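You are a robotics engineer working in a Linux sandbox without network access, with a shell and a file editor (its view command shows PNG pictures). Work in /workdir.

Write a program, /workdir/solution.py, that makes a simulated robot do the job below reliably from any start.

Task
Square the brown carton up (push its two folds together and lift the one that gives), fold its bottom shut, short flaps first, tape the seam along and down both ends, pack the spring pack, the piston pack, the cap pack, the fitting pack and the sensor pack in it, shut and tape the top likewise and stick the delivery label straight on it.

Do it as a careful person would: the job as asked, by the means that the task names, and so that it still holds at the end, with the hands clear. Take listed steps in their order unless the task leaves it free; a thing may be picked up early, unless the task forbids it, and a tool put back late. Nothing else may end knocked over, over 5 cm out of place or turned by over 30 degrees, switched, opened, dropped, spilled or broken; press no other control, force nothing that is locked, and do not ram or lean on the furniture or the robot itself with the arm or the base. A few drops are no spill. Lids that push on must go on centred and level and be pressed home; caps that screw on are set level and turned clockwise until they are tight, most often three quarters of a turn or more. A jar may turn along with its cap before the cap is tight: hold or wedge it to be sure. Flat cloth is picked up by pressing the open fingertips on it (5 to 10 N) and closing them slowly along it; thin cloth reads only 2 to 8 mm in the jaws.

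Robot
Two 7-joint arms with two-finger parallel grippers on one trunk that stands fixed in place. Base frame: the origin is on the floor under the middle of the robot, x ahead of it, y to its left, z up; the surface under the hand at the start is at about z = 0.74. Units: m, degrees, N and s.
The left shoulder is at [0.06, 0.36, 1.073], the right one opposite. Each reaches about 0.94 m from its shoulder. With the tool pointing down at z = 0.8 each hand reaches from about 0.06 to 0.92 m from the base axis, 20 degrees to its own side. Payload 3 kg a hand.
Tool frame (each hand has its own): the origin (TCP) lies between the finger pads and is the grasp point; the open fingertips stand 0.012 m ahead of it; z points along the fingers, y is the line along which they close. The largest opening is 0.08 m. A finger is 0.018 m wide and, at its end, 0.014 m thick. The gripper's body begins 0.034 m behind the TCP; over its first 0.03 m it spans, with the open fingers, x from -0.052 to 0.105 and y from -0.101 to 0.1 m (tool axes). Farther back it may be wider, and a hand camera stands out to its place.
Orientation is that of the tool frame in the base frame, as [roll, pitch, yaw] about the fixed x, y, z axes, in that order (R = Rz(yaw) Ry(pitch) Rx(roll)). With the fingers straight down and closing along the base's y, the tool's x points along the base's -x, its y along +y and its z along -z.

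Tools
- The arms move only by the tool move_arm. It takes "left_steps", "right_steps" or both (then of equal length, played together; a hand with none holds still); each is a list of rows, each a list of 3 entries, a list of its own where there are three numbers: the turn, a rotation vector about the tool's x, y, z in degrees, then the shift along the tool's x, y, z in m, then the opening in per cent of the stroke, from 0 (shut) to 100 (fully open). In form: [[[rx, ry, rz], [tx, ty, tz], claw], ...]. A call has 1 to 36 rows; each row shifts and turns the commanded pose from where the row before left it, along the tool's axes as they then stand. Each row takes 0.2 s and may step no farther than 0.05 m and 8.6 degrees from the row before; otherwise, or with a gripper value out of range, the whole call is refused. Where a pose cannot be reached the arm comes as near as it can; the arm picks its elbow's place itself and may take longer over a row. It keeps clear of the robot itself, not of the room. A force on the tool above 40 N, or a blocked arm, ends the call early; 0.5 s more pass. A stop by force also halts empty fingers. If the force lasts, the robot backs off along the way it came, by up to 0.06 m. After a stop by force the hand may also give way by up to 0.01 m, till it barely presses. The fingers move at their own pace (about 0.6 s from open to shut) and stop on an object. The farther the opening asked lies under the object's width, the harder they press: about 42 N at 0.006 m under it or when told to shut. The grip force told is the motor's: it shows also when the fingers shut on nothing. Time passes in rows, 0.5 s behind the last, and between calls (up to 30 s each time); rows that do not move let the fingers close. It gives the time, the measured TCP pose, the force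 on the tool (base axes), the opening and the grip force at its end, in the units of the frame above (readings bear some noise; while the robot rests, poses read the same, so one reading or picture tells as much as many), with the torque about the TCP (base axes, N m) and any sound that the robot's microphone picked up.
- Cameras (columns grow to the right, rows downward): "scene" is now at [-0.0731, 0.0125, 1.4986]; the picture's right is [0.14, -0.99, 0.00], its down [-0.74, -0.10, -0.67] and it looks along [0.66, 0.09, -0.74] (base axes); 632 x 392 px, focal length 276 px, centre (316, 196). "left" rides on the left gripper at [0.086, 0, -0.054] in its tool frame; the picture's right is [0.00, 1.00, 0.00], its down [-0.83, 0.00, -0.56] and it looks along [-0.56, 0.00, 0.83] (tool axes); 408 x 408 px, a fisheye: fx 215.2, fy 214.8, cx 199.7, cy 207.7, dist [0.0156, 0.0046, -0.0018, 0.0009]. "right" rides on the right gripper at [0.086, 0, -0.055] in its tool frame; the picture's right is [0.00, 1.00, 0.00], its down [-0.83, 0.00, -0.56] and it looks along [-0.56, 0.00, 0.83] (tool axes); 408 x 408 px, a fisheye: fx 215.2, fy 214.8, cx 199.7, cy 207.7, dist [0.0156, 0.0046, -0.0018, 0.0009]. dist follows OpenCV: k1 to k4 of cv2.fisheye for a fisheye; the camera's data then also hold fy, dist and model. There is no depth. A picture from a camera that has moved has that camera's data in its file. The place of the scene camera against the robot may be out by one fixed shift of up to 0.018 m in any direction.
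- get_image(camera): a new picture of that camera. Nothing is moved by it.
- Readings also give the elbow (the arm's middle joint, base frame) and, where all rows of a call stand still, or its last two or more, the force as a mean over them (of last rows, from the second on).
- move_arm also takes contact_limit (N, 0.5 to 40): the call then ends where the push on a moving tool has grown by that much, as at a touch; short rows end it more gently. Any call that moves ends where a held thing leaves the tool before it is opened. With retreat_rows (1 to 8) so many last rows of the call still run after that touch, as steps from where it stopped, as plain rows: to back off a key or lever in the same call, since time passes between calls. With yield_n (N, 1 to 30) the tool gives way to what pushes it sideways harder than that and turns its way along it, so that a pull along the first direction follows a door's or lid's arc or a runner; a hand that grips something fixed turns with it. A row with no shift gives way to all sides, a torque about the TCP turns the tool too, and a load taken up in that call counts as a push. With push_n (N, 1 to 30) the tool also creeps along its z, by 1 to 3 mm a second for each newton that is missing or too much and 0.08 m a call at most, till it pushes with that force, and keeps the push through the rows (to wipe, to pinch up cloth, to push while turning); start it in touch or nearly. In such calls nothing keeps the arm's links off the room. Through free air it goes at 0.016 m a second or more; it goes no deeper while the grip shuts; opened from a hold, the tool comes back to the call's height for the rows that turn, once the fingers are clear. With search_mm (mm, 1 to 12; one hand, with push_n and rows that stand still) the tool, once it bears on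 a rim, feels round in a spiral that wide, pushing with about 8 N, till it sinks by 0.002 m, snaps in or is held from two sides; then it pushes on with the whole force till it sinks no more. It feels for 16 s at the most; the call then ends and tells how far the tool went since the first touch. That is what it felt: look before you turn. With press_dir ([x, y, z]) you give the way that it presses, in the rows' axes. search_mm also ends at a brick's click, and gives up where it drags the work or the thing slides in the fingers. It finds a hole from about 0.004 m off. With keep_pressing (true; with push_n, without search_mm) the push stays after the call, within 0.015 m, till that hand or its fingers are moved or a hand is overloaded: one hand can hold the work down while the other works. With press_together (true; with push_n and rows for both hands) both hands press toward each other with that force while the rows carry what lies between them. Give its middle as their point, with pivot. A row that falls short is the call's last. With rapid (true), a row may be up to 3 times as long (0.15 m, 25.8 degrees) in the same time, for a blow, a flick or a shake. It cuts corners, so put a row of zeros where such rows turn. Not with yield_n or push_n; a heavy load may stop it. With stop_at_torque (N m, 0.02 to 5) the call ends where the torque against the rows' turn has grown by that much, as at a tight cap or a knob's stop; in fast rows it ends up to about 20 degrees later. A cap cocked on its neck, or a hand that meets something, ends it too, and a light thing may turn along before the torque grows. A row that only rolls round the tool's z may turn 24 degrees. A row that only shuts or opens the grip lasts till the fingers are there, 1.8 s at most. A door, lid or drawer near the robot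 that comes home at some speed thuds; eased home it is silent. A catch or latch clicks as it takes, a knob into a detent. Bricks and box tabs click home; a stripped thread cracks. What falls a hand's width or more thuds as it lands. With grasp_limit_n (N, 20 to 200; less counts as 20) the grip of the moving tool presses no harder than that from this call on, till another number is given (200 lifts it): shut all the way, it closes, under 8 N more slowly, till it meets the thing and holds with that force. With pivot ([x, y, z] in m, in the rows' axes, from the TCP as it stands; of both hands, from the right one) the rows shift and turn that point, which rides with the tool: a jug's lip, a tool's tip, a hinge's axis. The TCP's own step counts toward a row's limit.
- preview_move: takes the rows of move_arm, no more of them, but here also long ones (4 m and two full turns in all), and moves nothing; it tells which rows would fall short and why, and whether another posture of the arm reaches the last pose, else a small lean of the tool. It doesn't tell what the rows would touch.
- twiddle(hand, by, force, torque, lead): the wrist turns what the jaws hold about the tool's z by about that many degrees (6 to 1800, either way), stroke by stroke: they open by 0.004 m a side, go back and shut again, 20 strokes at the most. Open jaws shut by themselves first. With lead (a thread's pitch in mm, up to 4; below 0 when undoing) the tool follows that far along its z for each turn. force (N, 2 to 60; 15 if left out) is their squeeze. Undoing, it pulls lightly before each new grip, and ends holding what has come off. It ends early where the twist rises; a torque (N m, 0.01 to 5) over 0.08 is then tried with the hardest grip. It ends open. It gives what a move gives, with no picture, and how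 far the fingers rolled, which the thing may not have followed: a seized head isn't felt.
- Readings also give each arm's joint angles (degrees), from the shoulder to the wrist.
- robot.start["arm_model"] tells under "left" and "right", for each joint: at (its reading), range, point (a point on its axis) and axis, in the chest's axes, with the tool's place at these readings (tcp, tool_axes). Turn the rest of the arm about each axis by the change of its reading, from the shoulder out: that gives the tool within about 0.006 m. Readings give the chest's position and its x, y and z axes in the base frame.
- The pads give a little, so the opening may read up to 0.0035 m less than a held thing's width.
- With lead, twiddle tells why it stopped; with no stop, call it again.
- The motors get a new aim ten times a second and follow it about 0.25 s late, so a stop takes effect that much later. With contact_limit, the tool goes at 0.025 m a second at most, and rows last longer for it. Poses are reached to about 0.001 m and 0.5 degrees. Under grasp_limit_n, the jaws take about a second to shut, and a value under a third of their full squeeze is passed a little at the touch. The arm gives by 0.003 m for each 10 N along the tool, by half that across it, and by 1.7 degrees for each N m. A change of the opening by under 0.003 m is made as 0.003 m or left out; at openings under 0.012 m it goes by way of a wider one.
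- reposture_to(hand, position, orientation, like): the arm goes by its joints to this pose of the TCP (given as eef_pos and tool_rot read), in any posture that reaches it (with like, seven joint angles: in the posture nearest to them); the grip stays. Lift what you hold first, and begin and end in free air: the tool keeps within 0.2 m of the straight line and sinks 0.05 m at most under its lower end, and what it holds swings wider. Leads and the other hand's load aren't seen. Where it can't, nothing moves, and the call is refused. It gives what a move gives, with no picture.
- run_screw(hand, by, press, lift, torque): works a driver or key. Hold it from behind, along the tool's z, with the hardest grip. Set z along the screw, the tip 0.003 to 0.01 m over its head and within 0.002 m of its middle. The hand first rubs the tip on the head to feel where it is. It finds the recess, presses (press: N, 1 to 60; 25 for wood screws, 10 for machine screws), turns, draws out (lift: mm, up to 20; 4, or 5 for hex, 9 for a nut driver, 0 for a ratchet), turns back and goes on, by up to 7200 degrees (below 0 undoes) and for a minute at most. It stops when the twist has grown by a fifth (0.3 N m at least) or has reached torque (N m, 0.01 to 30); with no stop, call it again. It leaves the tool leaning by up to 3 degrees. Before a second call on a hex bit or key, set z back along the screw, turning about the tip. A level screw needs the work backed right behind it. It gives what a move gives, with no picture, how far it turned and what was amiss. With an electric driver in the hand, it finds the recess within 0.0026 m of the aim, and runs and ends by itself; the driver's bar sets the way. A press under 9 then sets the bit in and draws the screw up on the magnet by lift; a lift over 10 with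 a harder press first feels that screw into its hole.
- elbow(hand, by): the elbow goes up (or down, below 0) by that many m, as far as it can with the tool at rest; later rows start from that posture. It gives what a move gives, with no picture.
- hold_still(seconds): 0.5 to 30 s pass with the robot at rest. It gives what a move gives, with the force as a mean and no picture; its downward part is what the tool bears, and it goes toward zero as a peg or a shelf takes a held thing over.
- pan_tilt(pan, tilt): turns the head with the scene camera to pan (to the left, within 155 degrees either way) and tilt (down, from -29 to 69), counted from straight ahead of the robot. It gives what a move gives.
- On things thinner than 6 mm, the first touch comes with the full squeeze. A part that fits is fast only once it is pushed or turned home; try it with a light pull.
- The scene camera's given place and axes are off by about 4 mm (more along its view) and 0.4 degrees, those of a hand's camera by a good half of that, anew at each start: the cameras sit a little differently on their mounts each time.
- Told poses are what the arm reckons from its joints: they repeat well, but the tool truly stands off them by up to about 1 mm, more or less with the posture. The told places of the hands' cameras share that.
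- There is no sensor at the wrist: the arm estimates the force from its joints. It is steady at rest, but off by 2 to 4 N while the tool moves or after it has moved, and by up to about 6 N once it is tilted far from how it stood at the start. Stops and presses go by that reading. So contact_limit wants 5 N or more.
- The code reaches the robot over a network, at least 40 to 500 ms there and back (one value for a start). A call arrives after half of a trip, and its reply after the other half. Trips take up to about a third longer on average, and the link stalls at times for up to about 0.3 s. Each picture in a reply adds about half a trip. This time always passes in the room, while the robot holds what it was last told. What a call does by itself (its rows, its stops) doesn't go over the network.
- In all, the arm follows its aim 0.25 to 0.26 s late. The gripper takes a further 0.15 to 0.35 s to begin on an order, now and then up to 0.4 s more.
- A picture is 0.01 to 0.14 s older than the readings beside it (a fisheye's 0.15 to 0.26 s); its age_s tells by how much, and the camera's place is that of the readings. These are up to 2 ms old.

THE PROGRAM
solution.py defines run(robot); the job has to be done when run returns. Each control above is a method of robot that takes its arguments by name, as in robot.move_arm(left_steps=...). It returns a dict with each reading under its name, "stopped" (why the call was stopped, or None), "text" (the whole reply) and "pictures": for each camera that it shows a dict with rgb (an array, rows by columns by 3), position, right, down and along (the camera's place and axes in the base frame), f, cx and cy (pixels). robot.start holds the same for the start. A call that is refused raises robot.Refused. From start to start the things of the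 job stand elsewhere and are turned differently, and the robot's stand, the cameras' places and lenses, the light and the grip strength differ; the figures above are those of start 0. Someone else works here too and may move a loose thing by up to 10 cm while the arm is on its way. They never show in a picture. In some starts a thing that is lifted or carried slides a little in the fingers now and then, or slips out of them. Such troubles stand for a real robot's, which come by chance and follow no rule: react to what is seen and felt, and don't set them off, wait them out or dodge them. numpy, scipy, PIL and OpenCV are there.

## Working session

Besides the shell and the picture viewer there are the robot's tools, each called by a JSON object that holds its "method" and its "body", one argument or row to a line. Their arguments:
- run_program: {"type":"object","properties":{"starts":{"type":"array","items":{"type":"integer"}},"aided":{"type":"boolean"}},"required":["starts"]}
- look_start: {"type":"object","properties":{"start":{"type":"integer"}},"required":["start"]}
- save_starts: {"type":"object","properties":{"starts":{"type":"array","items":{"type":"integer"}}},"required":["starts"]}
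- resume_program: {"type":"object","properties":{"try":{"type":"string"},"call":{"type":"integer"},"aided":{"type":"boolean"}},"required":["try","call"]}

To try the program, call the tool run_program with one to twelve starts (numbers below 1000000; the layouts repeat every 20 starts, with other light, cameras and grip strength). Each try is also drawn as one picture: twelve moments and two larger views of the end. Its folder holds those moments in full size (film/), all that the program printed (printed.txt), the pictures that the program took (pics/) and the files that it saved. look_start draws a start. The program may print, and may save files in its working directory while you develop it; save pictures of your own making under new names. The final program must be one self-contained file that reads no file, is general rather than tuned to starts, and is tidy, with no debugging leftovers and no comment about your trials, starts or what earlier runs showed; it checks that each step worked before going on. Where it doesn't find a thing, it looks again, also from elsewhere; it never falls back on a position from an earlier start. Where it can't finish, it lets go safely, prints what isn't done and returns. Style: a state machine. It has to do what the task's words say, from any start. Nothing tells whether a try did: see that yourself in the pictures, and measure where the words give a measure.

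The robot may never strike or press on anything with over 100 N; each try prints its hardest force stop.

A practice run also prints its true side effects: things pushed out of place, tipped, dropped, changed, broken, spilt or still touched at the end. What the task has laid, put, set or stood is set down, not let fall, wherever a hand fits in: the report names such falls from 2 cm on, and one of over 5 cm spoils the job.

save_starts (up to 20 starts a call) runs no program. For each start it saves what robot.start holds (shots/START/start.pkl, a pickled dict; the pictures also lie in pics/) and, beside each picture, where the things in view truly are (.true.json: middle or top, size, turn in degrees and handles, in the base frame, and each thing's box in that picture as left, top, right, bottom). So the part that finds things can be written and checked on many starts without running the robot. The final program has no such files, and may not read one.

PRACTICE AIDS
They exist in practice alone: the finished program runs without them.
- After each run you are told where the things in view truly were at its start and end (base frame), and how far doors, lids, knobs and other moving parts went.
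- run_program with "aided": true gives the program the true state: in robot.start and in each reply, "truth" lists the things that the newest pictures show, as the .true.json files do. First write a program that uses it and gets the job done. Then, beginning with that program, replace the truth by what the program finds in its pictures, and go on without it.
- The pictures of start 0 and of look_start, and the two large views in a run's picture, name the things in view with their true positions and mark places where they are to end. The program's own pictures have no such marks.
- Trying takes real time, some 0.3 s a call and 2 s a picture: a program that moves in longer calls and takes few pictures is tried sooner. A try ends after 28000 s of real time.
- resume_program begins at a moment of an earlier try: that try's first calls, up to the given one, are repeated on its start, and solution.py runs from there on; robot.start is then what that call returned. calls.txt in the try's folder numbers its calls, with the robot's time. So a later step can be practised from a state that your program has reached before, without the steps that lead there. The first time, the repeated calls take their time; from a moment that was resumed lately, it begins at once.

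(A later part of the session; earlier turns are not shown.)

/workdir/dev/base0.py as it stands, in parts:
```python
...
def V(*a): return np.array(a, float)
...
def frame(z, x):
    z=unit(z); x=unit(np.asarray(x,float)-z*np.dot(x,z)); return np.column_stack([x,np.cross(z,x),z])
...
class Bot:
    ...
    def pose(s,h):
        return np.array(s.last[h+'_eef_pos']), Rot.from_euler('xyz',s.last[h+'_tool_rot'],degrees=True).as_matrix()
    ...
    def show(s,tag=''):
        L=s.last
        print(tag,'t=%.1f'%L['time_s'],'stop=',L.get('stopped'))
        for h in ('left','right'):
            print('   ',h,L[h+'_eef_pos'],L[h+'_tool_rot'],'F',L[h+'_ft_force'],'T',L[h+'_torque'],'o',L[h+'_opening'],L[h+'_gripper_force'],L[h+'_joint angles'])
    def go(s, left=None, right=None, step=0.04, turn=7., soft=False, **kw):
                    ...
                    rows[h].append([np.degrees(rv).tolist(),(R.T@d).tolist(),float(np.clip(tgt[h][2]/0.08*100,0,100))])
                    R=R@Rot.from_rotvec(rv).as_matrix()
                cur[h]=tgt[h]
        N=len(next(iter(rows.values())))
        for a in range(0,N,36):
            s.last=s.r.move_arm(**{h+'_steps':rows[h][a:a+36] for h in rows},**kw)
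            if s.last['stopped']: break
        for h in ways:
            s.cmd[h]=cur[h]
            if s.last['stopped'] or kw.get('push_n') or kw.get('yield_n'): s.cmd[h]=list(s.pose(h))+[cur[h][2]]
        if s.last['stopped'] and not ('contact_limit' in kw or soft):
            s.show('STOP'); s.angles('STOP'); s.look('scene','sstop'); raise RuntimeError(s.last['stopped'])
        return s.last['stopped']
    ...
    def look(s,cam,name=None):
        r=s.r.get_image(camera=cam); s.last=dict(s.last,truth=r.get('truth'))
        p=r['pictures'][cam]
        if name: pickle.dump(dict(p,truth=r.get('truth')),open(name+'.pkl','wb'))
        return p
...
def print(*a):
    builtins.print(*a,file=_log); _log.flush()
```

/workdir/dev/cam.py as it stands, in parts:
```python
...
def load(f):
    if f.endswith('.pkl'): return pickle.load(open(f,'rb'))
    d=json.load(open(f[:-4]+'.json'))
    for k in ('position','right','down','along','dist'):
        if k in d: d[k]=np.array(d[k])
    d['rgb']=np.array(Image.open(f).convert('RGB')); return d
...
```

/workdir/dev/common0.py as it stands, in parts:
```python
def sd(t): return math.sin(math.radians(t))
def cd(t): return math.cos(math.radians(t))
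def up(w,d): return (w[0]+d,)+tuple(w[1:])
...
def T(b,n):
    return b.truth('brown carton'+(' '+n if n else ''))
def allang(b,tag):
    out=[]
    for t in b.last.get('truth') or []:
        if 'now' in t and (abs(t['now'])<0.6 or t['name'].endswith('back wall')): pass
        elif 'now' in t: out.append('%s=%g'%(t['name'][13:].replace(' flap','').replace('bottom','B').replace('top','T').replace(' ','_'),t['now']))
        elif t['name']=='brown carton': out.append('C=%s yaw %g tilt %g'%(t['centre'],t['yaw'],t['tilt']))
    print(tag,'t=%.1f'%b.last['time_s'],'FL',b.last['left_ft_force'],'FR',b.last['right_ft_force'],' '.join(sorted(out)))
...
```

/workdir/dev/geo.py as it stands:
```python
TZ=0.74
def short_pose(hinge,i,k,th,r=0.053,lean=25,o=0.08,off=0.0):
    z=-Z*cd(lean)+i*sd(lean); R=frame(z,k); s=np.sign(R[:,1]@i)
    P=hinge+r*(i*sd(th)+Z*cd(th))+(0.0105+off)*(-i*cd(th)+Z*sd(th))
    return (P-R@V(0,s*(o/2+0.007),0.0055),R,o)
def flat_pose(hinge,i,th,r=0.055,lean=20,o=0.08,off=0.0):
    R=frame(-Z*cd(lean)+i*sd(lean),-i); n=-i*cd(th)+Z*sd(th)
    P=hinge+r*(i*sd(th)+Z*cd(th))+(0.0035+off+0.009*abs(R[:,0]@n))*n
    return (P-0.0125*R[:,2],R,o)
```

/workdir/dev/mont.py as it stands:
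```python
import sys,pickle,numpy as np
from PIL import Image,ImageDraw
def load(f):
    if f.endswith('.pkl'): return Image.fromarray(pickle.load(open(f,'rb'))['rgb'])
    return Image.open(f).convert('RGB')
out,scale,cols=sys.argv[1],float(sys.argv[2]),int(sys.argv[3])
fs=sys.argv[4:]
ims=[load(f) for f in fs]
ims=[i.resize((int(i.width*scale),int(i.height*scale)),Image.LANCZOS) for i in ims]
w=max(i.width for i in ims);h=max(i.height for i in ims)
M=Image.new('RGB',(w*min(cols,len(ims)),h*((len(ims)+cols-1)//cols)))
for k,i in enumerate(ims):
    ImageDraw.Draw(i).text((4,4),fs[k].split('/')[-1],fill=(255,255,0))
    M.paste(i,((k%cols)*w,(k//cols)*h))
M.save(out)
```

```bash
cd /workdir; d=$(./last); cut -c1-260 $d/log.txt | head -60; python3 dev/mont.py v/a.png 0.8 3 $d/s*.pkl
```

```text
beside t=131.8 FL [1.7, 0.4, 0.5] FR [0.1, -0.6, -0.4] C=[0.616, -0.213, 0.871] yaw 0 tilt 90 back_B=-46 front_B=-45.2 left_wall=89.2 right_wall=89.2
 t=131.8 stop= None
    left [0.4689, -0.13, 0.9847] [180.0, 19.8, -179.7] F [1.7, 0.4, 0.5] T [-0.08, 0.39, -0.29] o 0.08 0.0 [-66.1, -35.1, 113.7, 114.3, 24.4, 40.2, 38.4]
    right [0.7556, -0.1734, 0.9929] [178.8, 15.3, -7.4] F [0.1, -0.6, -0.4] T [-0.22, 0.02, 0.08] o 0.08 0.1 [5.1, 50.8, 16.7, 52.3, -7.6, 92.8, -154.7]
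fold 20 t=133.6 FL [-2.9, 1.6, 1.8] FR [7.0, -1.6, 0.4] C=[0.616, -0.213, 0.871] yaw 2 tilt 90 back_B=-45.9 front_B=-45.2 left_B=19.2 left_wall=88.2 right_B=19 right_wall=88.2
fold 45 t=135.2 FL [-1.7, -0.6, 2.1] FR [2.9, 1.5, 1.1] C=[0.618, -0.212, 0.871] yaw 2 tilt 90 back_B=-45.9 front_B=-45.2 left_B=44.1 left_wall=87.9 right_B=43.2 right_wall=87.9
fold 70 t=136.9 FL [-1.0, 0.3, 2.7] FR [2.3, -1.7, 3.4] C=[0.619, -0.211, 0.871] yaw 3 tilt 90 back_B=-45.9 front_B=-45.2 left_B=67.7 left_wall=87.5 right_B=67.3 right_wall=87.5
fold 90 t=138.4 FL [4.2, 0.6, 7.9] FR [-4.4, -2.5, 11.6] C=[0.619, -0.211, 0.871] yaw 3 tilt 90 back_B=-45.9 front_B=-52.8 left_B=82.9 left_wall=87.5 right_B=75.7 right_wall=87.5
 t=138.4 stop= None
    left [0.5392, -0.1298, 0.9393] [180.0, 20.1, -179.8] F [4.2, 0.6, 7.9] T [0.11, 0.23, -0.33] o 0.08 0.0 [-82.7, -42.8, 124.4, 105.1, 30.0, 38.0, 31.9]
    right [0.6906, -0.1651, 0.9448] [178.8, 15.2, -7.5] F [-4.4, -2.5, 11.6] T [0.14, 0.09, 0.02] o 0.08 0.1 [1.6, 37.0, 18.6, 83.6, -5.8, 75.3, -152.5]
fold 30 t=140.8 FL [2.0, -0.3, 0.2] FR [-0.6, -1.2, -1.0] C=[0.618, -0.212, 0.871] yaw 3 tilt 90 back_B=-45.9 front_B=-45.4 left_B=41.2 left_wall=87.3 right_B=37.7 right_wall=87.3
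fold 90 t=143.2 FL [4.6, 0.4, 4.3] FR [-4.7, -0.9, 13.2] C=[0.618, -0.212, 0.871] yaw 3 tilt 90 back_B=-45.9 front_B=-54 left_B=84.2 left_wall=87.1 right_B=76 right_wall=87.1
hold t=149.8 FL [4.7, 0.3, 3.6] FR [-4.6, -1.1, 13.2] C=[0.619, -0.212, 0.871] yaw 3 tilt 90 back_B=-45.9 front_B=-54 left_B=84.4 left_wall=87.1 right_B=76 right_wall=87.1
hold t=156.4 FL [4.8, 0.3, 3.5] FR [-3.9, -0.8, 12.8] C=[0.619, -0.212, 0.871] yaw 3 tilt 90 back_B=-45.8 front_B=-54 left_B=84.5 left_wall=87.1 right_B=76.1 right_wall=87.1
hold t=163.1 FL [4.8, 0.3, 3.7] FR [-3.3, -0.7, 12.5] C=[0.619, -0.212, 0.871] yaw 3 tilt 90 back_B=-45.8 front_B=-54 left_B=84.5 left_wall=87.1 right_B=76.1 right_wall=87.1
fold 30 t=165.6 FL [0.8, -0.3, -0.4] FR [-0.4, 0.7, -1.1] C=[0.618, -0.213, 0.871] yaw 3 tilt 90 back_B=-45.8 front_B=-45.4 left_B=49.6 left_wall=87 right_B=44.3 right_wall=87
rest t=171.2 FL [0.8, -0.3, -0.4] FR [-0.2, 0.4, -1.1] C=[0.618, -0.213, 0.871] yaw 3 tilt 90 back_B=-45.8 front_B=-45.4 left_B=49.6 left_wall=87 right_B=44.3 right_wall=87
fold 100 t=174.1 FL [5.2, 1.2, 5.9] FR [-10.1, -0.7, 16.6] C=[0.619, -0.214, 0.871] yaw 4 tilt 90 back_B=-45.8 front_B=-60.4 left_B=93.6 left_wall=87.8 right_B=80.1 right_wall=87.8
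fold 30 t=176.8 FL [1.9, 0.0, 1.6] FR [-0.7, -1.5, -0.5] C=[0.613, -0.215, 0.871] yaw 4 tilt 90 back_B=-45.7 front_B=-45.4 left_B=51.8 left_wall=86.5 right_B=45.3 right_wall=86.5
free t=181.0 FL [0.6, -0.5, -0.8] FR [0.1, 1.4, -1.1] C=[0.613, -0.215, 0.871] yaw 4 tilt 90 back_B=-45.7 front_B=-45.4 front_T=1.4 left_B=51.8 left_wall=86.5 right_B=45.3
real 96.0666913986206
```

View /workdir/v/a.png

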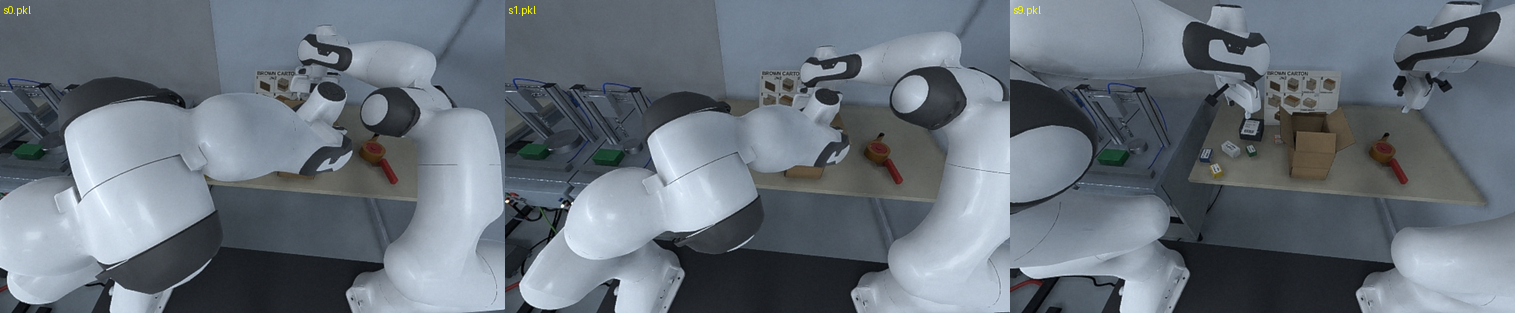

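```bash
cd /workdir
tail -1 runs/025_start13/calls.txt
python3 - <<'EOF'
s=open('/workdir/dev/base0.py').read()
s=s.replace("""            s.cmd[h]=cur[h]
            if s.last['stopped'] or""","""            s.cmd[h]=cur[h]
            pm,Rm=s.pose(h); ep=np.linalg.norm(pm-cur[h][0]); er=np.degrees(Rot.from_matrix(Rm.T@cur[h][1]).magnitude())
            if (ep>0.012 or er>5) and not s.last['stopped']: print('OFF',h,round(ep,4),round(er,1),s.last['text'][:400].replace(chr(10),' | '))
            if s.last['stopped'] or""")
open('/workdir/dev/base0.py','w').write(s)
EOF
cat >> dev/geo.py <<'EOF'
def long_pose(hinge,i,th,r=0.055,lean=20,o=0.08,off=0.0):
    if th>=-lean: return flat_pose(hinge,i,th,r,lean,o,off)
    R=frame(-Z*cd(lean)+i*sd(lean),-i); n=-i*cd(th)+Z*sd(th)
    E=hinge+0.08*(i*sd(th)+Z*cd(th))+0.0035*n
    return (E+(0.009+off)*R[:,0]+(0.08-r-0.0125)*R[:,2],R,o)
EOF
cat > dev/ex10.py <<'EOF'
def main(robot):
    b=Bot(robot)
    C=V(0.6125,-0.133,0.922); w=V(-sd(4),cd(4),0)
    def both(th,off=0.0,**k):
        k=dict(lean=np.interp(th,[0,70],[20,35]),r=0.052,off=off)
        return dict(left=long_pose(C+0.08*w,-w,th,**k),right=long_pose(C-0.08*w,w,th,**k))
    def sweep(t0,t1,**k):
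        W=[both(t) for t in np.linspace(t0,t1,2+int(abs(t1-t0)/8))]
        b.go(left=[w['left'] for w in W],right=[w['right'] for w in W],step=0.012); allang(b,'fold %d'%t1)
    G=both(-46,0.015)
    b.go(left=up(G['left'],0.08*Z),right=up(G['right'],0.08*Z))
    b.go(**G,step=0.02); b.look('scene','s0'); allang(b,'beside'); b.show()
    t0=-46
    for t in (-20,0,10,20,30,45,60,75,90):
        sweep(t0,t); t0=t
        if t in (30,90): b.look('scene','s%d'%t)
    sweep(90,30)
    G=both(30)
    b.go(left=[up(G['left'],0.1*Z+0.1*Y)],right=[up(G['right'],0.1*Z-0.1*Y)]); b.look('scene','s9'); allang(b,'free')
EOF
cat dev/base0.py dev/common0.py dev/geo.py dev/ex10.py > solution.py
```

```text
95 181.1 s get_image
```

{"method": "resume_program", "body": {
  "try": "025_start13",
  "call": 95,
  "aided": true
}}

```text
start 13: the program ran to its end; ended at 192 s after 8 calls; force stops 1, the hardest at 40 N; side effects: sp carton is still touched; sp carton back bottom is still touched; sp carton front bottom is still touched; picture: runs/026_start13/film.png
truly, at the start (base frame, m): brown carton middle [0.536, -0.172, 0.742], turned -85.0 degrees; spring pack middle [0.488, 0.286, 0.756], turned 34.0 degrees; brown carton inside top [0.492, -0.176, 0.823], turned -85.0 degrees; piston pack middle [0.543, 0.091, 0.755], turned 63.0 degrees; cap pack middle [0.629, 0.245, 0.761], turned 54.0 degrees; fitting pack middle [0.634, 0.141, 0.755], turned 30.0 degrees; sensor pack middle [0.735, 0.003, 0.758], turned -82.0 degrees; delivery label middle [0.75, 0.157, 0.815], turned -95.0 degrees; brown carton left wall middle [0.532, -0.132, 0.748], turned to 2.0 degrees (shut 90.0, open 0.0); brown carton left bottom flap middle [0.445, -0.141, 0.748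], turned to 0.0 degrees (shut 90.0, open 0.0); brown carton front bottom flap middle [0.445, -0.181, 0.742], turned to 0.0 degrees (shut 90.0, open 0.0); brown carton left top flap middle [0.62, -0.124, 0.748], turned to 0.0 degrees (shut 90.0, open 0.0); brown carton back wall middle [0.552, -0.331, 0.751], turned to 178.0 degrees (shut 90.0, open 0.0); brown carton back bottom flap middle [0.461, -0.34, 0.751], turned to 0.0 degrees (shut 90.0, open 0.0); brown carton front top flap middle [0.627, -0.163, 0.742], turned to 0.0 degrees (shut 90.0, open 0.0); label feeder middle [0.775, 0.155, 0.777], turned -95.0 degrees
truly, at the end (base frame, m): brown carton middle [0.58, -0.218, 0.929], turned 4.0 degrees; spring pack middle [0.488, 0.286, 0.756], turned 34.0 degrees; brown carton inside top [0.573, -0.135, 0.971], turned 4.0 degrees; piston pack middle [0.58, 0.36, 0.755], turned 0.0 degrees; cap pack middle [0.629, 0.245, 0.761], turned 54.0 degrees; fitting pack middle [0.634, 0.141, 0.755], turned 30.0 degrees; sensor pack middle [0.735, 0.003, 0.758], turned -82.0 degrees; delivery label middle [0.75, 0.157, 0.815], turned -95.0 degrees; brown carton back bottom flap middle [0.61, -0.046, 1.015], turned to -12.6 degrees (shut 90.0, open 0.0); brown carton front bottom flap middle [0.579, -0.226, 1.019], turned to -16.1 degrees (shut 90.0, open 0.0); brown carton back wall middle [0.612, -0.057, 0.925], turned to 105.8 degrees (shut 90.0, open 0.0); brown carton right bottom flap middle [0.689, -0.121, 1.004], turned to 43.8 degrees (shut 90.0, open 0.0); brown carton left bottom flap middle [0.504, -0.15, 0.999], turned to 49.9 degrees (shut 90.0, open 0.0); brown carton right wall middle [0.717, -0.129, 0.928], turned to 74.2 degrees (shut 90.0, open 0.0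); brown carton back top flap middle [0.613, -0.06, 0.833], turned to 0.1 degrees (shut 90.0, open 0.0); brown carton front top flap middle [0.581, -0.22, 0.838], turned to 0.8 degrees (shut 90.0, open 0.0)
truly, parts that move: brown carton left wall turns from 90 (shut) to 0 (open) degrees: 2 at the start, 2 to 89.2 on the way, 85.8 at the end; brown carton left bottom flap turns from 90 (shut) to 0 (open) degrees: 0 at the start, 0 to 93.6 on the way, 49.9 at the end; brown carton front bottom flap turns from 90 (shut) to 0 (open) degrees: 0 at the start, -60.4 to 0 on the way, -16.1 at the end; brown carton left top flap turns from 90 (shut) to 0 (open) degrees: 0 at the start, 0 to 0 on the way, 0 at the end; brown carton back wall turns from 90 (shut) to 0 (open) degrees: 178 at the start, 90.8 to 178 on the way, 105.8 at the end; brown carton back bottom flap turns from 90 (shut) to 0 (open) degrees: 0 at the start, -46 to 0 on the way, -12.6 at the end; brown carton front top flap turns from 90 (shut) to 0 (open) degrees: 0 at the start, 0 to 1.4 on the way, 0.8 at the end; brown carton right bottom flap turns from 90 (shut) to 0 (open) degrees: -0 at the start, -0 to 80.1 on the way, 43.8 at the end
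```

```bash
cd /workdir; d=$(./last); cut -c1-260 $d/log.txt | head -60; python3 dev/mont.py v/a.png 0.8 3 $d/s*.pkl
```

```text
beside t=185.1 FL [1.0, 0.8, -0.1] FR [0.5, 0.3, -0.2] C=[0.613, -0.215, 0.871] yaw 4 tilt 90 back_B=-45.7 front_B=-45.4 front_T=1.4 left_B=51.8 left_wall=86.5 right_B=45.3
 t=185.1 stop= None
    left [0.601, 0.0235, 0.9524] [-180.0, 19.9, 93.7] F [1.0, 0.8, -0.1] T [0.02, 0.35, -0.2] o 0.08 0.1 [-16.8, 27.4, 48.5, 115.6, -5.4, 35.1, -55.7]
    right [0.6225, -0.2893, 0.9519] [179.9, 20.2, -86.1] F [0.5, 0.3, -0.2] T [-0.2, 0.09, 0.14] o 0.08 0.1 [-7.7, 12.8, 10.6, 121.5, 23.9, 49.1, -107.6]
fold -20 t=187.1 FL [2.5, 3.3, -0.5] FR [0.8, -3.3, -0.9] C=[0.613, -0.216, 0.872] yaw 4 tilt 90 back_B=-20.2 front_B=-18.9 front_T=1.3 left_B=51.8 left_wall=85.8 right_B=45.2 right_wall=85.8
fold 0 t=188.5 FL [0.1, 13.8, 0.6] FR [3.8, -13.9, -2.6] C=[0.581, -0.214, 0.895] yaw 4 tilt 91 back_B=-13.2 front_B=-17 front_T=1.3 left_B=51.2 right_B=44.8 right_wall=74
fold 10 t=189.7 FL [-1.0, 17.9, -0.2] FR [3.5, -19.1, 0.1] C=[0.578, -0.216, 0.93] yaw 4 tilt 91 back_B=-10.2 front_B=-13.1 front_T=0.8 left_B=49.7 right_B=43.7 right_wall=76.5
STOP t=191.4 stop= stopped in row 3 (left hand): the force on the tool passed its limit at 40 N (the readings are from after the stop); the commanded pose is now the measured one
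    left [0.6127, -0.0401, 0.9844] [180.0, 24.4, 94.2] F [2.4, 4.1, -0.9] T [0.0, 0.33, -0.32] o 0.08 0.0 [-10.9, 31.2, 48.6, 107.2, -5.0, 36.5, -51.9]
    right [0.6201, -0.2284, 0.9875] [-179.9, 24.3, -85.8] F [0.9, -3.5, -0.3] T [-0.12, -0.02, 0.3] o 0.08 0.0 [-5.5, 10.3, 13.5, 120.1, 28.3, 51.8, -104.6]
STOP t=191.4 stopped in row 3 (left hand): the force on the tool passed i FL [2.4, 4.1, -0.9] FR [0.9, -3.5, -0.3] C=[0.58, -0.218, 0.929] yaw 4 tilt 92 back_B=-12.7 front_B=-16.1 front_T=0.8 left_B=49.9 right_B=43.9 right_wall=74.2
Traceback (most recent call last):
  File "solution.py", line 116, in run
    try: main(robot)
         ~~~~^^^^^^^
  File "solution.py", line 161, in main
    sweep(t0,t); t0=t
    ~~~~~^^^^^^
  File "solution.py", line 155, in sweep
    b.go(left=[w['left'] for w in W],right=[w['right'] for w in W],step=0.012); allang(b,'fold %d'%t1)
    ~~~~^^^^^^^^^^^^^^^^^^^^^^^^^^^^^^^^^^^^^^^^^^^^^^^^^^^^^^^^^^^^^^^^^^^^^^
  File "solution.py", line 63, in go
    s.show('STOP'); s.angles('STOP'); s.look('scene','sstop'); raise RuntimeError(s.last['stopped'])
                                                               ^^^^^^^^^^^^^^^^^^^^^^^^^^^^^^^^^^^^^
RuntimeError: stopped in row 3 (left hand): the force on the tool passed its limit at 40 N (the readings are from after the stop); the commanded pose is now the measured one

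real 22.195252895355225
```

View /workdir/v/a.png

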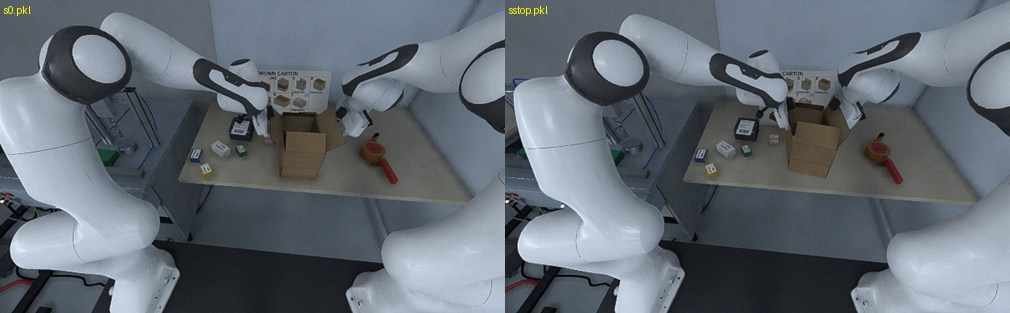

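```bash
cd /workdir
python3 - <<'EOF'
import json,glob,numpy as np
for s in range(20):
    T={}
    for f in glob.glob(f'/workdir/shots/{s}/pics/*.true.json'):
        d=json.load(open(f))
        for t in (d if isinstance(d,list) else d['things']): T[t['name']]=t
    g=T.get('red tape gun'); c=T['brown carton'] if 'brown carton' in T else None
    sh=np.array(g['centre'][:2])-[.594,-.478] if g else np.array([np.nan]*2)
    def P(n): 
        t=T.get(n); return '   --    --  ' if t is None else '%5.2f %5.2f,'%tuple(np.array(t['centre'][:2])-sh)
    print('%2d'%s,'%5.2f %5.2f'%tuple(sh),'| C',P('brown carton'),'%4d'%c['yaw'] if c else '','| F',P('label feeder'),'%4d'%T['label feeder']['yaw'],'|',*[P(n+' pack') for n in ('spring','piston','cap','fitting','sensor')])
EOF
```

```text
 0   nan   nan | C   nan   nan,  -90 | F   nan   nan,  -90 |   nan   nan,   nan   nan,   nan   nan,   nan   nan,   nan   nan,
 1   nan   nan | C   nan   nan,  -90 | F   nan   nan,  -90 |   nan   nan,   nan   nan,   nan   nan,   nan   nan,   nan   nan,
 2   nan   nan | C   nan   nan,  -86 | F   nan   nan,  -90 |   nan   nan,   nan   nan,   nan   nan,   nan   nan,   nan   nan,Traceback (most recent call last):
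  File "<stdin>", line 11, in <module>
KeyError: 'label feeder'
```

```bash
cd /workdir; cat dev/cam.py; python3 - <<'EOF'
import json,glob,numpy as np,pickle,sys,cv2
sys.path.insert(0,'dev')
from cam import *
ref=None
for s in range(20):
    T={}
    for f in glob.glob(f'/workdir/shots/{s}/pics/*.true.json'):
        d=json.load(open(f))
        for t in (d if isinstance(d,list) else d['things']): T[t['name']]=t
    p=pickle.load(open(f'shots/{s}/start.pkl','rb'))['pictures']['scene']
    im=p['rgb'].astype(float); m=(im[...,0]>2.2*im[...,1])&(im[...,0]>1.9*im[...,2])&(im[...,0]>45)
    v,u=np.nonzero(m)
    d=np.outer((u-p['cx'])/p['f'],p['right'])+np.outer((v-p['cy'])/p['f'],p['down'])+np.array(p['along'])
    P=np.array(p['position'])+d*((0.78-p['position'][2])/d[:,2])[:,None]
    P=P[(P[:,1]<-0.3)&(P[:,0]<1)&(P[:,0]>0.3)&(P[:,1]>-0.8)]
    g=np.array([np.percentile(P[:,0],3),np.median(P[P[:,0]<np.percentile(P[:,0],30),1])]) if len(P)>20 else np.array([np.nan]*2)
    if ref is None: ref=g
    sh=np.round((g-ref)/0.05)*0.05
    def Q(n): 
        t=T.get(n); return '  --    -- ,' if t is None else '%5.2f %5.2f,'%tuple(np.array(t['centre'][:2])-sh)
    c=T.get('brown carton'); F=T.get('label feeder')
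    print('%2d'%s,'%5.2f %5.2f'%tuple(sh),'| C',Q('brown carton'),'%4d'%c['yaw'] if c else '    ','| F',Q('label feeder'),'%4d'%F['yaw'] if F else '    ','|',*[Q(n+' pack') for n in ('spring','piston','cap','fitting','sensor')])
EOF
```

```text
import numpy as np, cv2, pickle, json
from PIL import Image, ImageDraw
def project(pic, P):
    P=np.asarray(P,float)-pic['position']
    x,y,z=P@pic['right'],P@pic['down'],P@pic['along']
    if 'dist' in pic:
        r=np.hypot(x,y)+1e-12; t=np.arctan2(r,z); k=pic['dist']; t2=t*t
        d=t*(1+t2*(k[0]+t2*(k[1]+t2*(k[2]+t2*k[3]))))/r
        return np.stack([pic['cx']+pic['f']*x*d,pic['cy']+pic['fy']*y*d],-1)
    z=np.maximum(z,1e-6)
    return np.stack([pic['cx']+pic['f']*x/z,pic['cy']+pic['f']*y/z],-1)
def ray(pic,uv):
    uv=np.asarray(uv,float)
    x=(uv[...,0]-pic['cx'])/pic['f']; y=(uv[...,1]-pic['cy'])/pic.get('fy',pic['f'])
    if 'dist' in pic:
        d=np.hypot(x,y)+1e-12; t=d.copy(); k=pic['dist']
        for _ in range(8):
            t2=t*t; t=d/(1+t2*(k[0]+t2*(k[1]+t2*(k[2]+t2*k[3]))))
        s=np.sin(t)/d; x,y,z=x*s,y*s,np.cos(t)
    else: z=np.ones_like(x)
    v=x[...,None]*pic['right']+y[...,None]*pic['down']+z[...,None]*pic['along']
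    return v/np.linalg.norm(v,axis=-1,keepdims=True)
def load(f):
    if f.endswith('.pkl'): return pickle.load(open(f,'rb'))
    d=json.load(open(f[:-4]+'.json'))
    for k in ('position','right','down','along','dist'):
        if k in d: d[k]=np.array(d[k])
    d['rgb']=np.array(Image.open(f).convert('RGB')); return d
def plane(pic,o,u,v,ur,vr,res,grid=0.01,gain=1.5):
    # image right = u, image up = v
    us=np.arange(ur[0],ur[1],res); vs=np.arange(vr[1],vr[0],-res)
    P=np.asarray(o)+us[None,:,None]*np.asarray(u)+vs[:,None,None]*np.asarray(v)
    m=project(pic,P).astype(np.float32)
    im=cv2.remap(pic['rgb'],m[...,0],m[...,1],cv2.INTER_CUBIC)
    im=Image.fromarray(np.clip(im*gain,0,255).astype(np.uint8)); d=ImageDraw.Draw(im,'RGBA')
    if grid:
        for i in range(int(np.ceil(ur[0]/grid)),int(ur[1]/grid)+1):
            x=(i*grid-ur[0])/res; d.line([x,0,x,im.height],fill=(0,255,255,110 if i%5==0 else 35))
            if i%2==0: d.text((x+2,2),'%d'%round(i*grid*1000),fill=(255,255,0))
        for i in range(int(np.ceil(vr[0]/grid)),int(vr[1]/grid)+1):
            y=(vr[1]-i*grid)/res; d.line([0,y,im.width,y],fill=(0,255,255,110 if i%5==0 else 35))
            if i%2==0: d.text((2,y+2),'%d'%round(i*grid*1000),fill=(255,255,0))
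    return im
def stack(ims,cols):
    w=max(i.width for i in ims);h=max(i.height for i in ims)
    M=Image.new('RGB',(w*min(cols,len(ims)),h*((len(ims)+cols-1)//cols)))
    for k,i in enumerate(ims): M.paste(i,((k%cols)*w,(k//cols)*h))
    return M
 0  0.00  0.00 | C  0.57 -0.09,  -90 | F  0.69  0.21,  -90 |  0.46  0.20,  0.48  0.27,  0.56  0.21,  0.59  0.09,  0.69  0.09,
 1  0.15 -0.10 | C  0.57 -0.09,  -90 | F  0.69  0.22,  -90 |  0.47  0.12,  0.47  0.28,  0.58  0.22,  0.55  0.11,  0.69  0.08,
 2  0.05 -0.05 | C  0.56 -0.11,  -86 | F  0.70  0.25,  -90 |  0.45  0.05,  0.45  0.22,  0.58  0.23,  0.57  0.07,  0.76  0.07,
 3  0.15 -0.05 | C  0.57 -0.09,  -90 | F   --    -- ,      |  0.48  0.07,  0.42  0.18,  0.55  0.30,  0.47  0.29,  0.71  0.10,
 4  0.10  0.05 | C  0.53 -0.13,  -83 | F   --    -- ,      |  0.44  0.09,  0.46  0.20,  0.58  0.28,  0.57  0.14,  0.70  0.03,
 5  0.00 -0.10 | C  0.49 -0.12,  -75 | F  0.70  0.24,  -98 |  0.44  0.06,  0.49  0.29,  0.75 -0.03,  0.54  0.18,  0.70  0.09,
 6  0.10 -0.15 | C  0.58 -0.09,  -90 | F  0.69  0.22,  -90 |  0.60  0.10,  0.47  0.22,  0.56  0.22,  0.73  0.08,  0.46  0.30,
 7 -0.05 -0.05 | C  0.57 -0.12,  -81 | F  0.73  0.21, -121 |  0.54  0.28,  0.46  0.31,  0.58  0.17,  0.56  0.06,  0.67  0.06,
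 8  0.10 -0.10 | C  0.67 -0.11,  -89 | F  0.70  0.16,  -74 |  0.47  0.20,  0.51  0.32,  0.56  0.16,  0.56  0.06,  0.48 -0.05,
 9  0.10 -0.05 | C   --    -- ,      | F   --    -- ,      |  0.45  0.10,  0.47  0.32,  0.56  0.25,  0.45  0.20,  0.62  0.07,
10  0.00 -0.00 | C  0.57 -0.12,  -66 | F   --    -- ,      |  0.75  0.13,  0.47  0.11,  0.58  0.15,  0.45  0.24,  0.65  0.09,
11  0.05 -0.15 | C  0.59 -0.07,  -78 | F   --    -- ,      |  0.47  0.14,  0.45  0.31,  0.57  0.17,  0.77  0.03,  0.59  0.27,
12 -0.05 -0.00 | C  0.58 -0.09,  -90 | F  0.69  0.21,  -90 |  0.47  0.12,  0.67  0.08,  0.52  0.22,  0.58  0.12,  0.50  0.30,
13  0.05 -0.05 | C  0.49 -0.12,  -85 | F  0.72  0.21,  -95 |  0.44  0.34,  0.49  0.14,  0.58  0.29,  0.58  0.19,  0.68  0.05,
14  0.00 -0.10 | C  0.58 -0.13,  -94 | F  0.70  0.23,  -66 |  0.48  0.08,  0.49  0.34,  0.54  0.22,  0.46  0.20,  0.64  0.09,
15  0.10 -0.05 | C  0.58 -0.09,  -90 | F  0.69  0.22,  -90 |  0.47  0.08,  0.44  0.28,  0.56  0.20,  0.56  0.11,  0.69  0.08,
16  0.10 -0.10 | C  0.52 -0.10,  -82 | F  0.74  0.22,  -78 |  0.49  0.12,  0.61  0.24,  0.52  0.36,  0.74 -0.02,  0.62  0.13,
17  0.05 -0.00 | C   --    -- ,      | F  0.71  0.20,  -73 |  0.50  0.12,  0.46  0.32,  0.58  0.25,  0.61  0.07,  0.73  0.08,
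18  0.10 -0.00 | C  0.58 -0.09,  -99 | F   --    -- ,      |  0.45  0.12,  0.46  0.34,  0.53  0.23,  0.56  0.12,  0.65  0.08,
19  0.05 -0.10 | C  0.50 -0.12,  -81 | F  0.74  0.22, -102 |  0.53  0.09,  0.46  0.29,  0.56  0.30,  0.53  0.16,  0.66  0.10,
```

```bash
cd /workdir; sed -n '/^def main/,$p' runs/013_start0/solution.py; cut -c1-200 runs/013_start0/log.txt | head -24
```

```text
def main(robot):
    b=Bot(robot)
    u=V(cd(5),sd(5),0); g=V(0.594,-0.478,0.767)-0.037*u-0.016*np.cross(Z,u); R=frame(-Z,-u)
    b.go(right=[(g+0.15*Z,R,0.05),(g+0.03*Z,R),(g,R)]); b.look('right','g0')
    b.grip('right',0); ft(b,'right','gripped')
    print(b.truth('red tape gun'))
    for dz in (0.003,0.006,0.012,0.025,0.05):
        b.go(right=(g+dz*Z,R),step=0.004); b.wait(0.5); ft(b,'right','lifted'); print(b.truth('red tape gun'))
    b.look('right','g1')
    t=-X; c=V(0.68,-0.22,0.7525+0.012)
    b.go(right=[(g+0.3*Z,R),gun(c+0.06*Z,t,20)]); b.wait(1); ft(b,'right','use'); b.show(); b.look('scene','s0'); print(b.last['truth'])
    eye=V(0.60,-0.05,0.83)
    b.go(left=cam_pose(eye,V(0.64,-0.22,0.79),-Y+Z)); b.show(); b.look('left','l0')
    b.go(right=gun(c+0.01*Z,t,20))
    b.go(right=gun(c-0.02*Z,t,20),step=0.003,contact_limit=6); ft(b,'right','touch')
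    p,R=b.cmd['right'][:2]; c=p+R@ROLLER-0.003*Z; print(c)
    b.go(right=gun(c,t,20)); ft(b,'right','press'); b.look('left','l1')
    for d in (0.01,0.02,0.04,0.06,0.09,0.12):
        b.go(right=gun(c+d*t,t,20),step=0.01); ft(b,'right','roll %g'%d); b.angles()
    b.look('left','l2'); print(b.last['truth'])
    c=c+0.12*t
    b.go(right=gun(c+0.02*Z+0.02*t,t,20),step=0.01); ft(b,'right','lift'); b.look('left','l3'); b.angles()
    b.go(right=gun(c+0.04*Z+0.0*t,t,0),step=0.01); ft(b,'right','lift'); b.look('left','l4'); b.angles()
    b.go(right=gun(c+0.06*Z-0.02*t,t,-25),step=0.01); ft(b,'right','lift'); b.look('left','l5'); b.angles()
    b.look('scene','s1'); print(b.last['text'])
grip right 0 0.0218 42.0
gripped t=6.1  r p [0.5591, -0.4965, 0.7666] F [-0.6, -0.1, 3.0] T [0.13, 0.17, 0.1] o 0.0218 
{'name': 'red tape gun', 'centre': [0.594, -0.477, 0.769], 'size': [0.307, 0.125, 0.058], 'yaw': 5.0, 'tilt': 0, 'foot_top_z': [0.74, 0.798], 'handles': [[0.502, -0.502, 0.769]]}
lifted t=8.6  r p [0.5584, -0.4965, 0.7682] F [-0.4, 0.4, -4.6] T [0.02, 0.19, 0.03] o 0.0218 
{'name': 'red tape gun', 'centre': [0.593, -0.477, 0.77], 'size': [0.307, 0.125, 0.058], 'yaw': 5.0, 'tilt': 0, 'foot_top_z': [0.74, 0.801], 'handles': [[0.501, -0.502, 0.771]]}
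lifted t=11.2  r p [0.5583, -0.4967, 0.7707] F [-0.7, 0.1, -4.9] T [0.04, 0.17, 0.02] o 0.0218 
{'name': 'red tape gun', 'centre': [0.593, -0.477, 0.773], 'size': [0.307, 0.125, 0.058], 'yaw': 5.0, 'tilt': 0, 'foot_top_z': [0.743, 0.803], 'handles': [[0.501, -0.502, 0.774]]}
lifted t=13.9  r p [0.5581, -0.497, 0.7781] F [-1.0, 0.6, -4.9] T [-0.07, 0.1, -0.07] o 0.0218 
{'name': 'red tape gun', 'centre': [0.593, -0.477, 0.781], 'size': [0.307, 0.125, 0.058], 'yaw': 5.0, 'tilt': 0, 'foot_top_z': [0.751, 0.81], 'handles': [[0.501, -0.502, 0.781]]}
lifted t=17.2  r p [0.5582, -0.4972, 0.7915] F [-0.1, 0.4, -4.1] T [-0.04, 0.16, -0.07] o 0.0218 
{'name': 'red tape gun', 'centre': [0.593, -0.477, 0.794], 'size': [0.307, 0.125, 0.058], 'yaw': 5.0, 'tilt': 0, 'foot_top_z': [0.764, 0.823], 'handles': [[0.501, -0.503, 0.794]]}
lifted t=21.1  r p [0.5579, -0.4967, 0.817] F [-0.8, 0.5, -4.7] T [-0.08, 0.12, -0.24] o 0.0218 
{'name': 'red tape gun', 'centre': [0.593, -0.477, 0.819], 'size': [0.307, 0.125, 0.058], 'yaw': 5.0, 'tilt': 0, 'foot_top_z': [0.79, 0.849], 'handles': [[0.501, -0.502, 0.819]]}
use t=29.2  r p [0.6499, -0.2178, 1.0041] F [-1.1, -1.8, -6.1] T [0.31, 0.02, -0.06] o 0.0218 
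 t=29.2 stop= None
    left [0.5234, 0.2654, 1.0586] [180.0, 0.0, 180.0] F [1.1, 0.3, 1.3] T [0.05, -0.03, -0.03] o 0.08 0.0 [5.5, -11.9, 5.8, 133.9, 1.4, 58.0, 10.4]
    right [0.6499, -0.2178, 1.0041] [89.2, -70.0, -179.2] F [-1.1, -1.8, -6.1] T [0.31, 0.02, -0.06] o 0.0218 41.9 [-5.3, 29.0, -1.9, 110.6, 85.4, 95.5, 20.1]
[{'name': 'brown carton', 'centre': [0.575, -0.09, 0.742], 'size': [0.24, 0.101, 0.004], 'yaw': -90.0, 'tilt': 0, 'foot_top_z': [0.74, 0.743]}, {'name': 'spring pack', 'centre': [0.46, 0.203, 0.756], 
STOP t=34.0 stop= stopped in row 16 (left hand): the arm was blocked; the commanded pose is now the measured one
    left [0.6012, -0.0292, 0.8441] [-99.0, -61.6, 177.2] F [-0.7, -0.9, 0.5] T [-0.2, -0.15, 0.24] o 0.08 0.1 [2.3, 51.2, 19.9, 99.5, 83.5, 70.9, 3.6]
    right [0.6503, -0.2182, 1.0042] [89.2, -69.9, -179.2] F [-0.7, -1.1, -5.5] T [0.25, 0.11, -0.04] o 0.0218 41.8 [-5.4, 29.1, -1.9, 110.5, 85.4, 95.5, 20.2]
STOP t=34.0 stopped in row 16 (left hand): the arm was blocked; the comm FL [-0.7, -0.9, 0.5] FR [-0.7, -1.1, -5.5] C=[0.575, -0.09, 0.742] yaw -90 tilt 0 left_wall=2
Traceback (most recent call last):
  File "solution.py", line 114, in run
```

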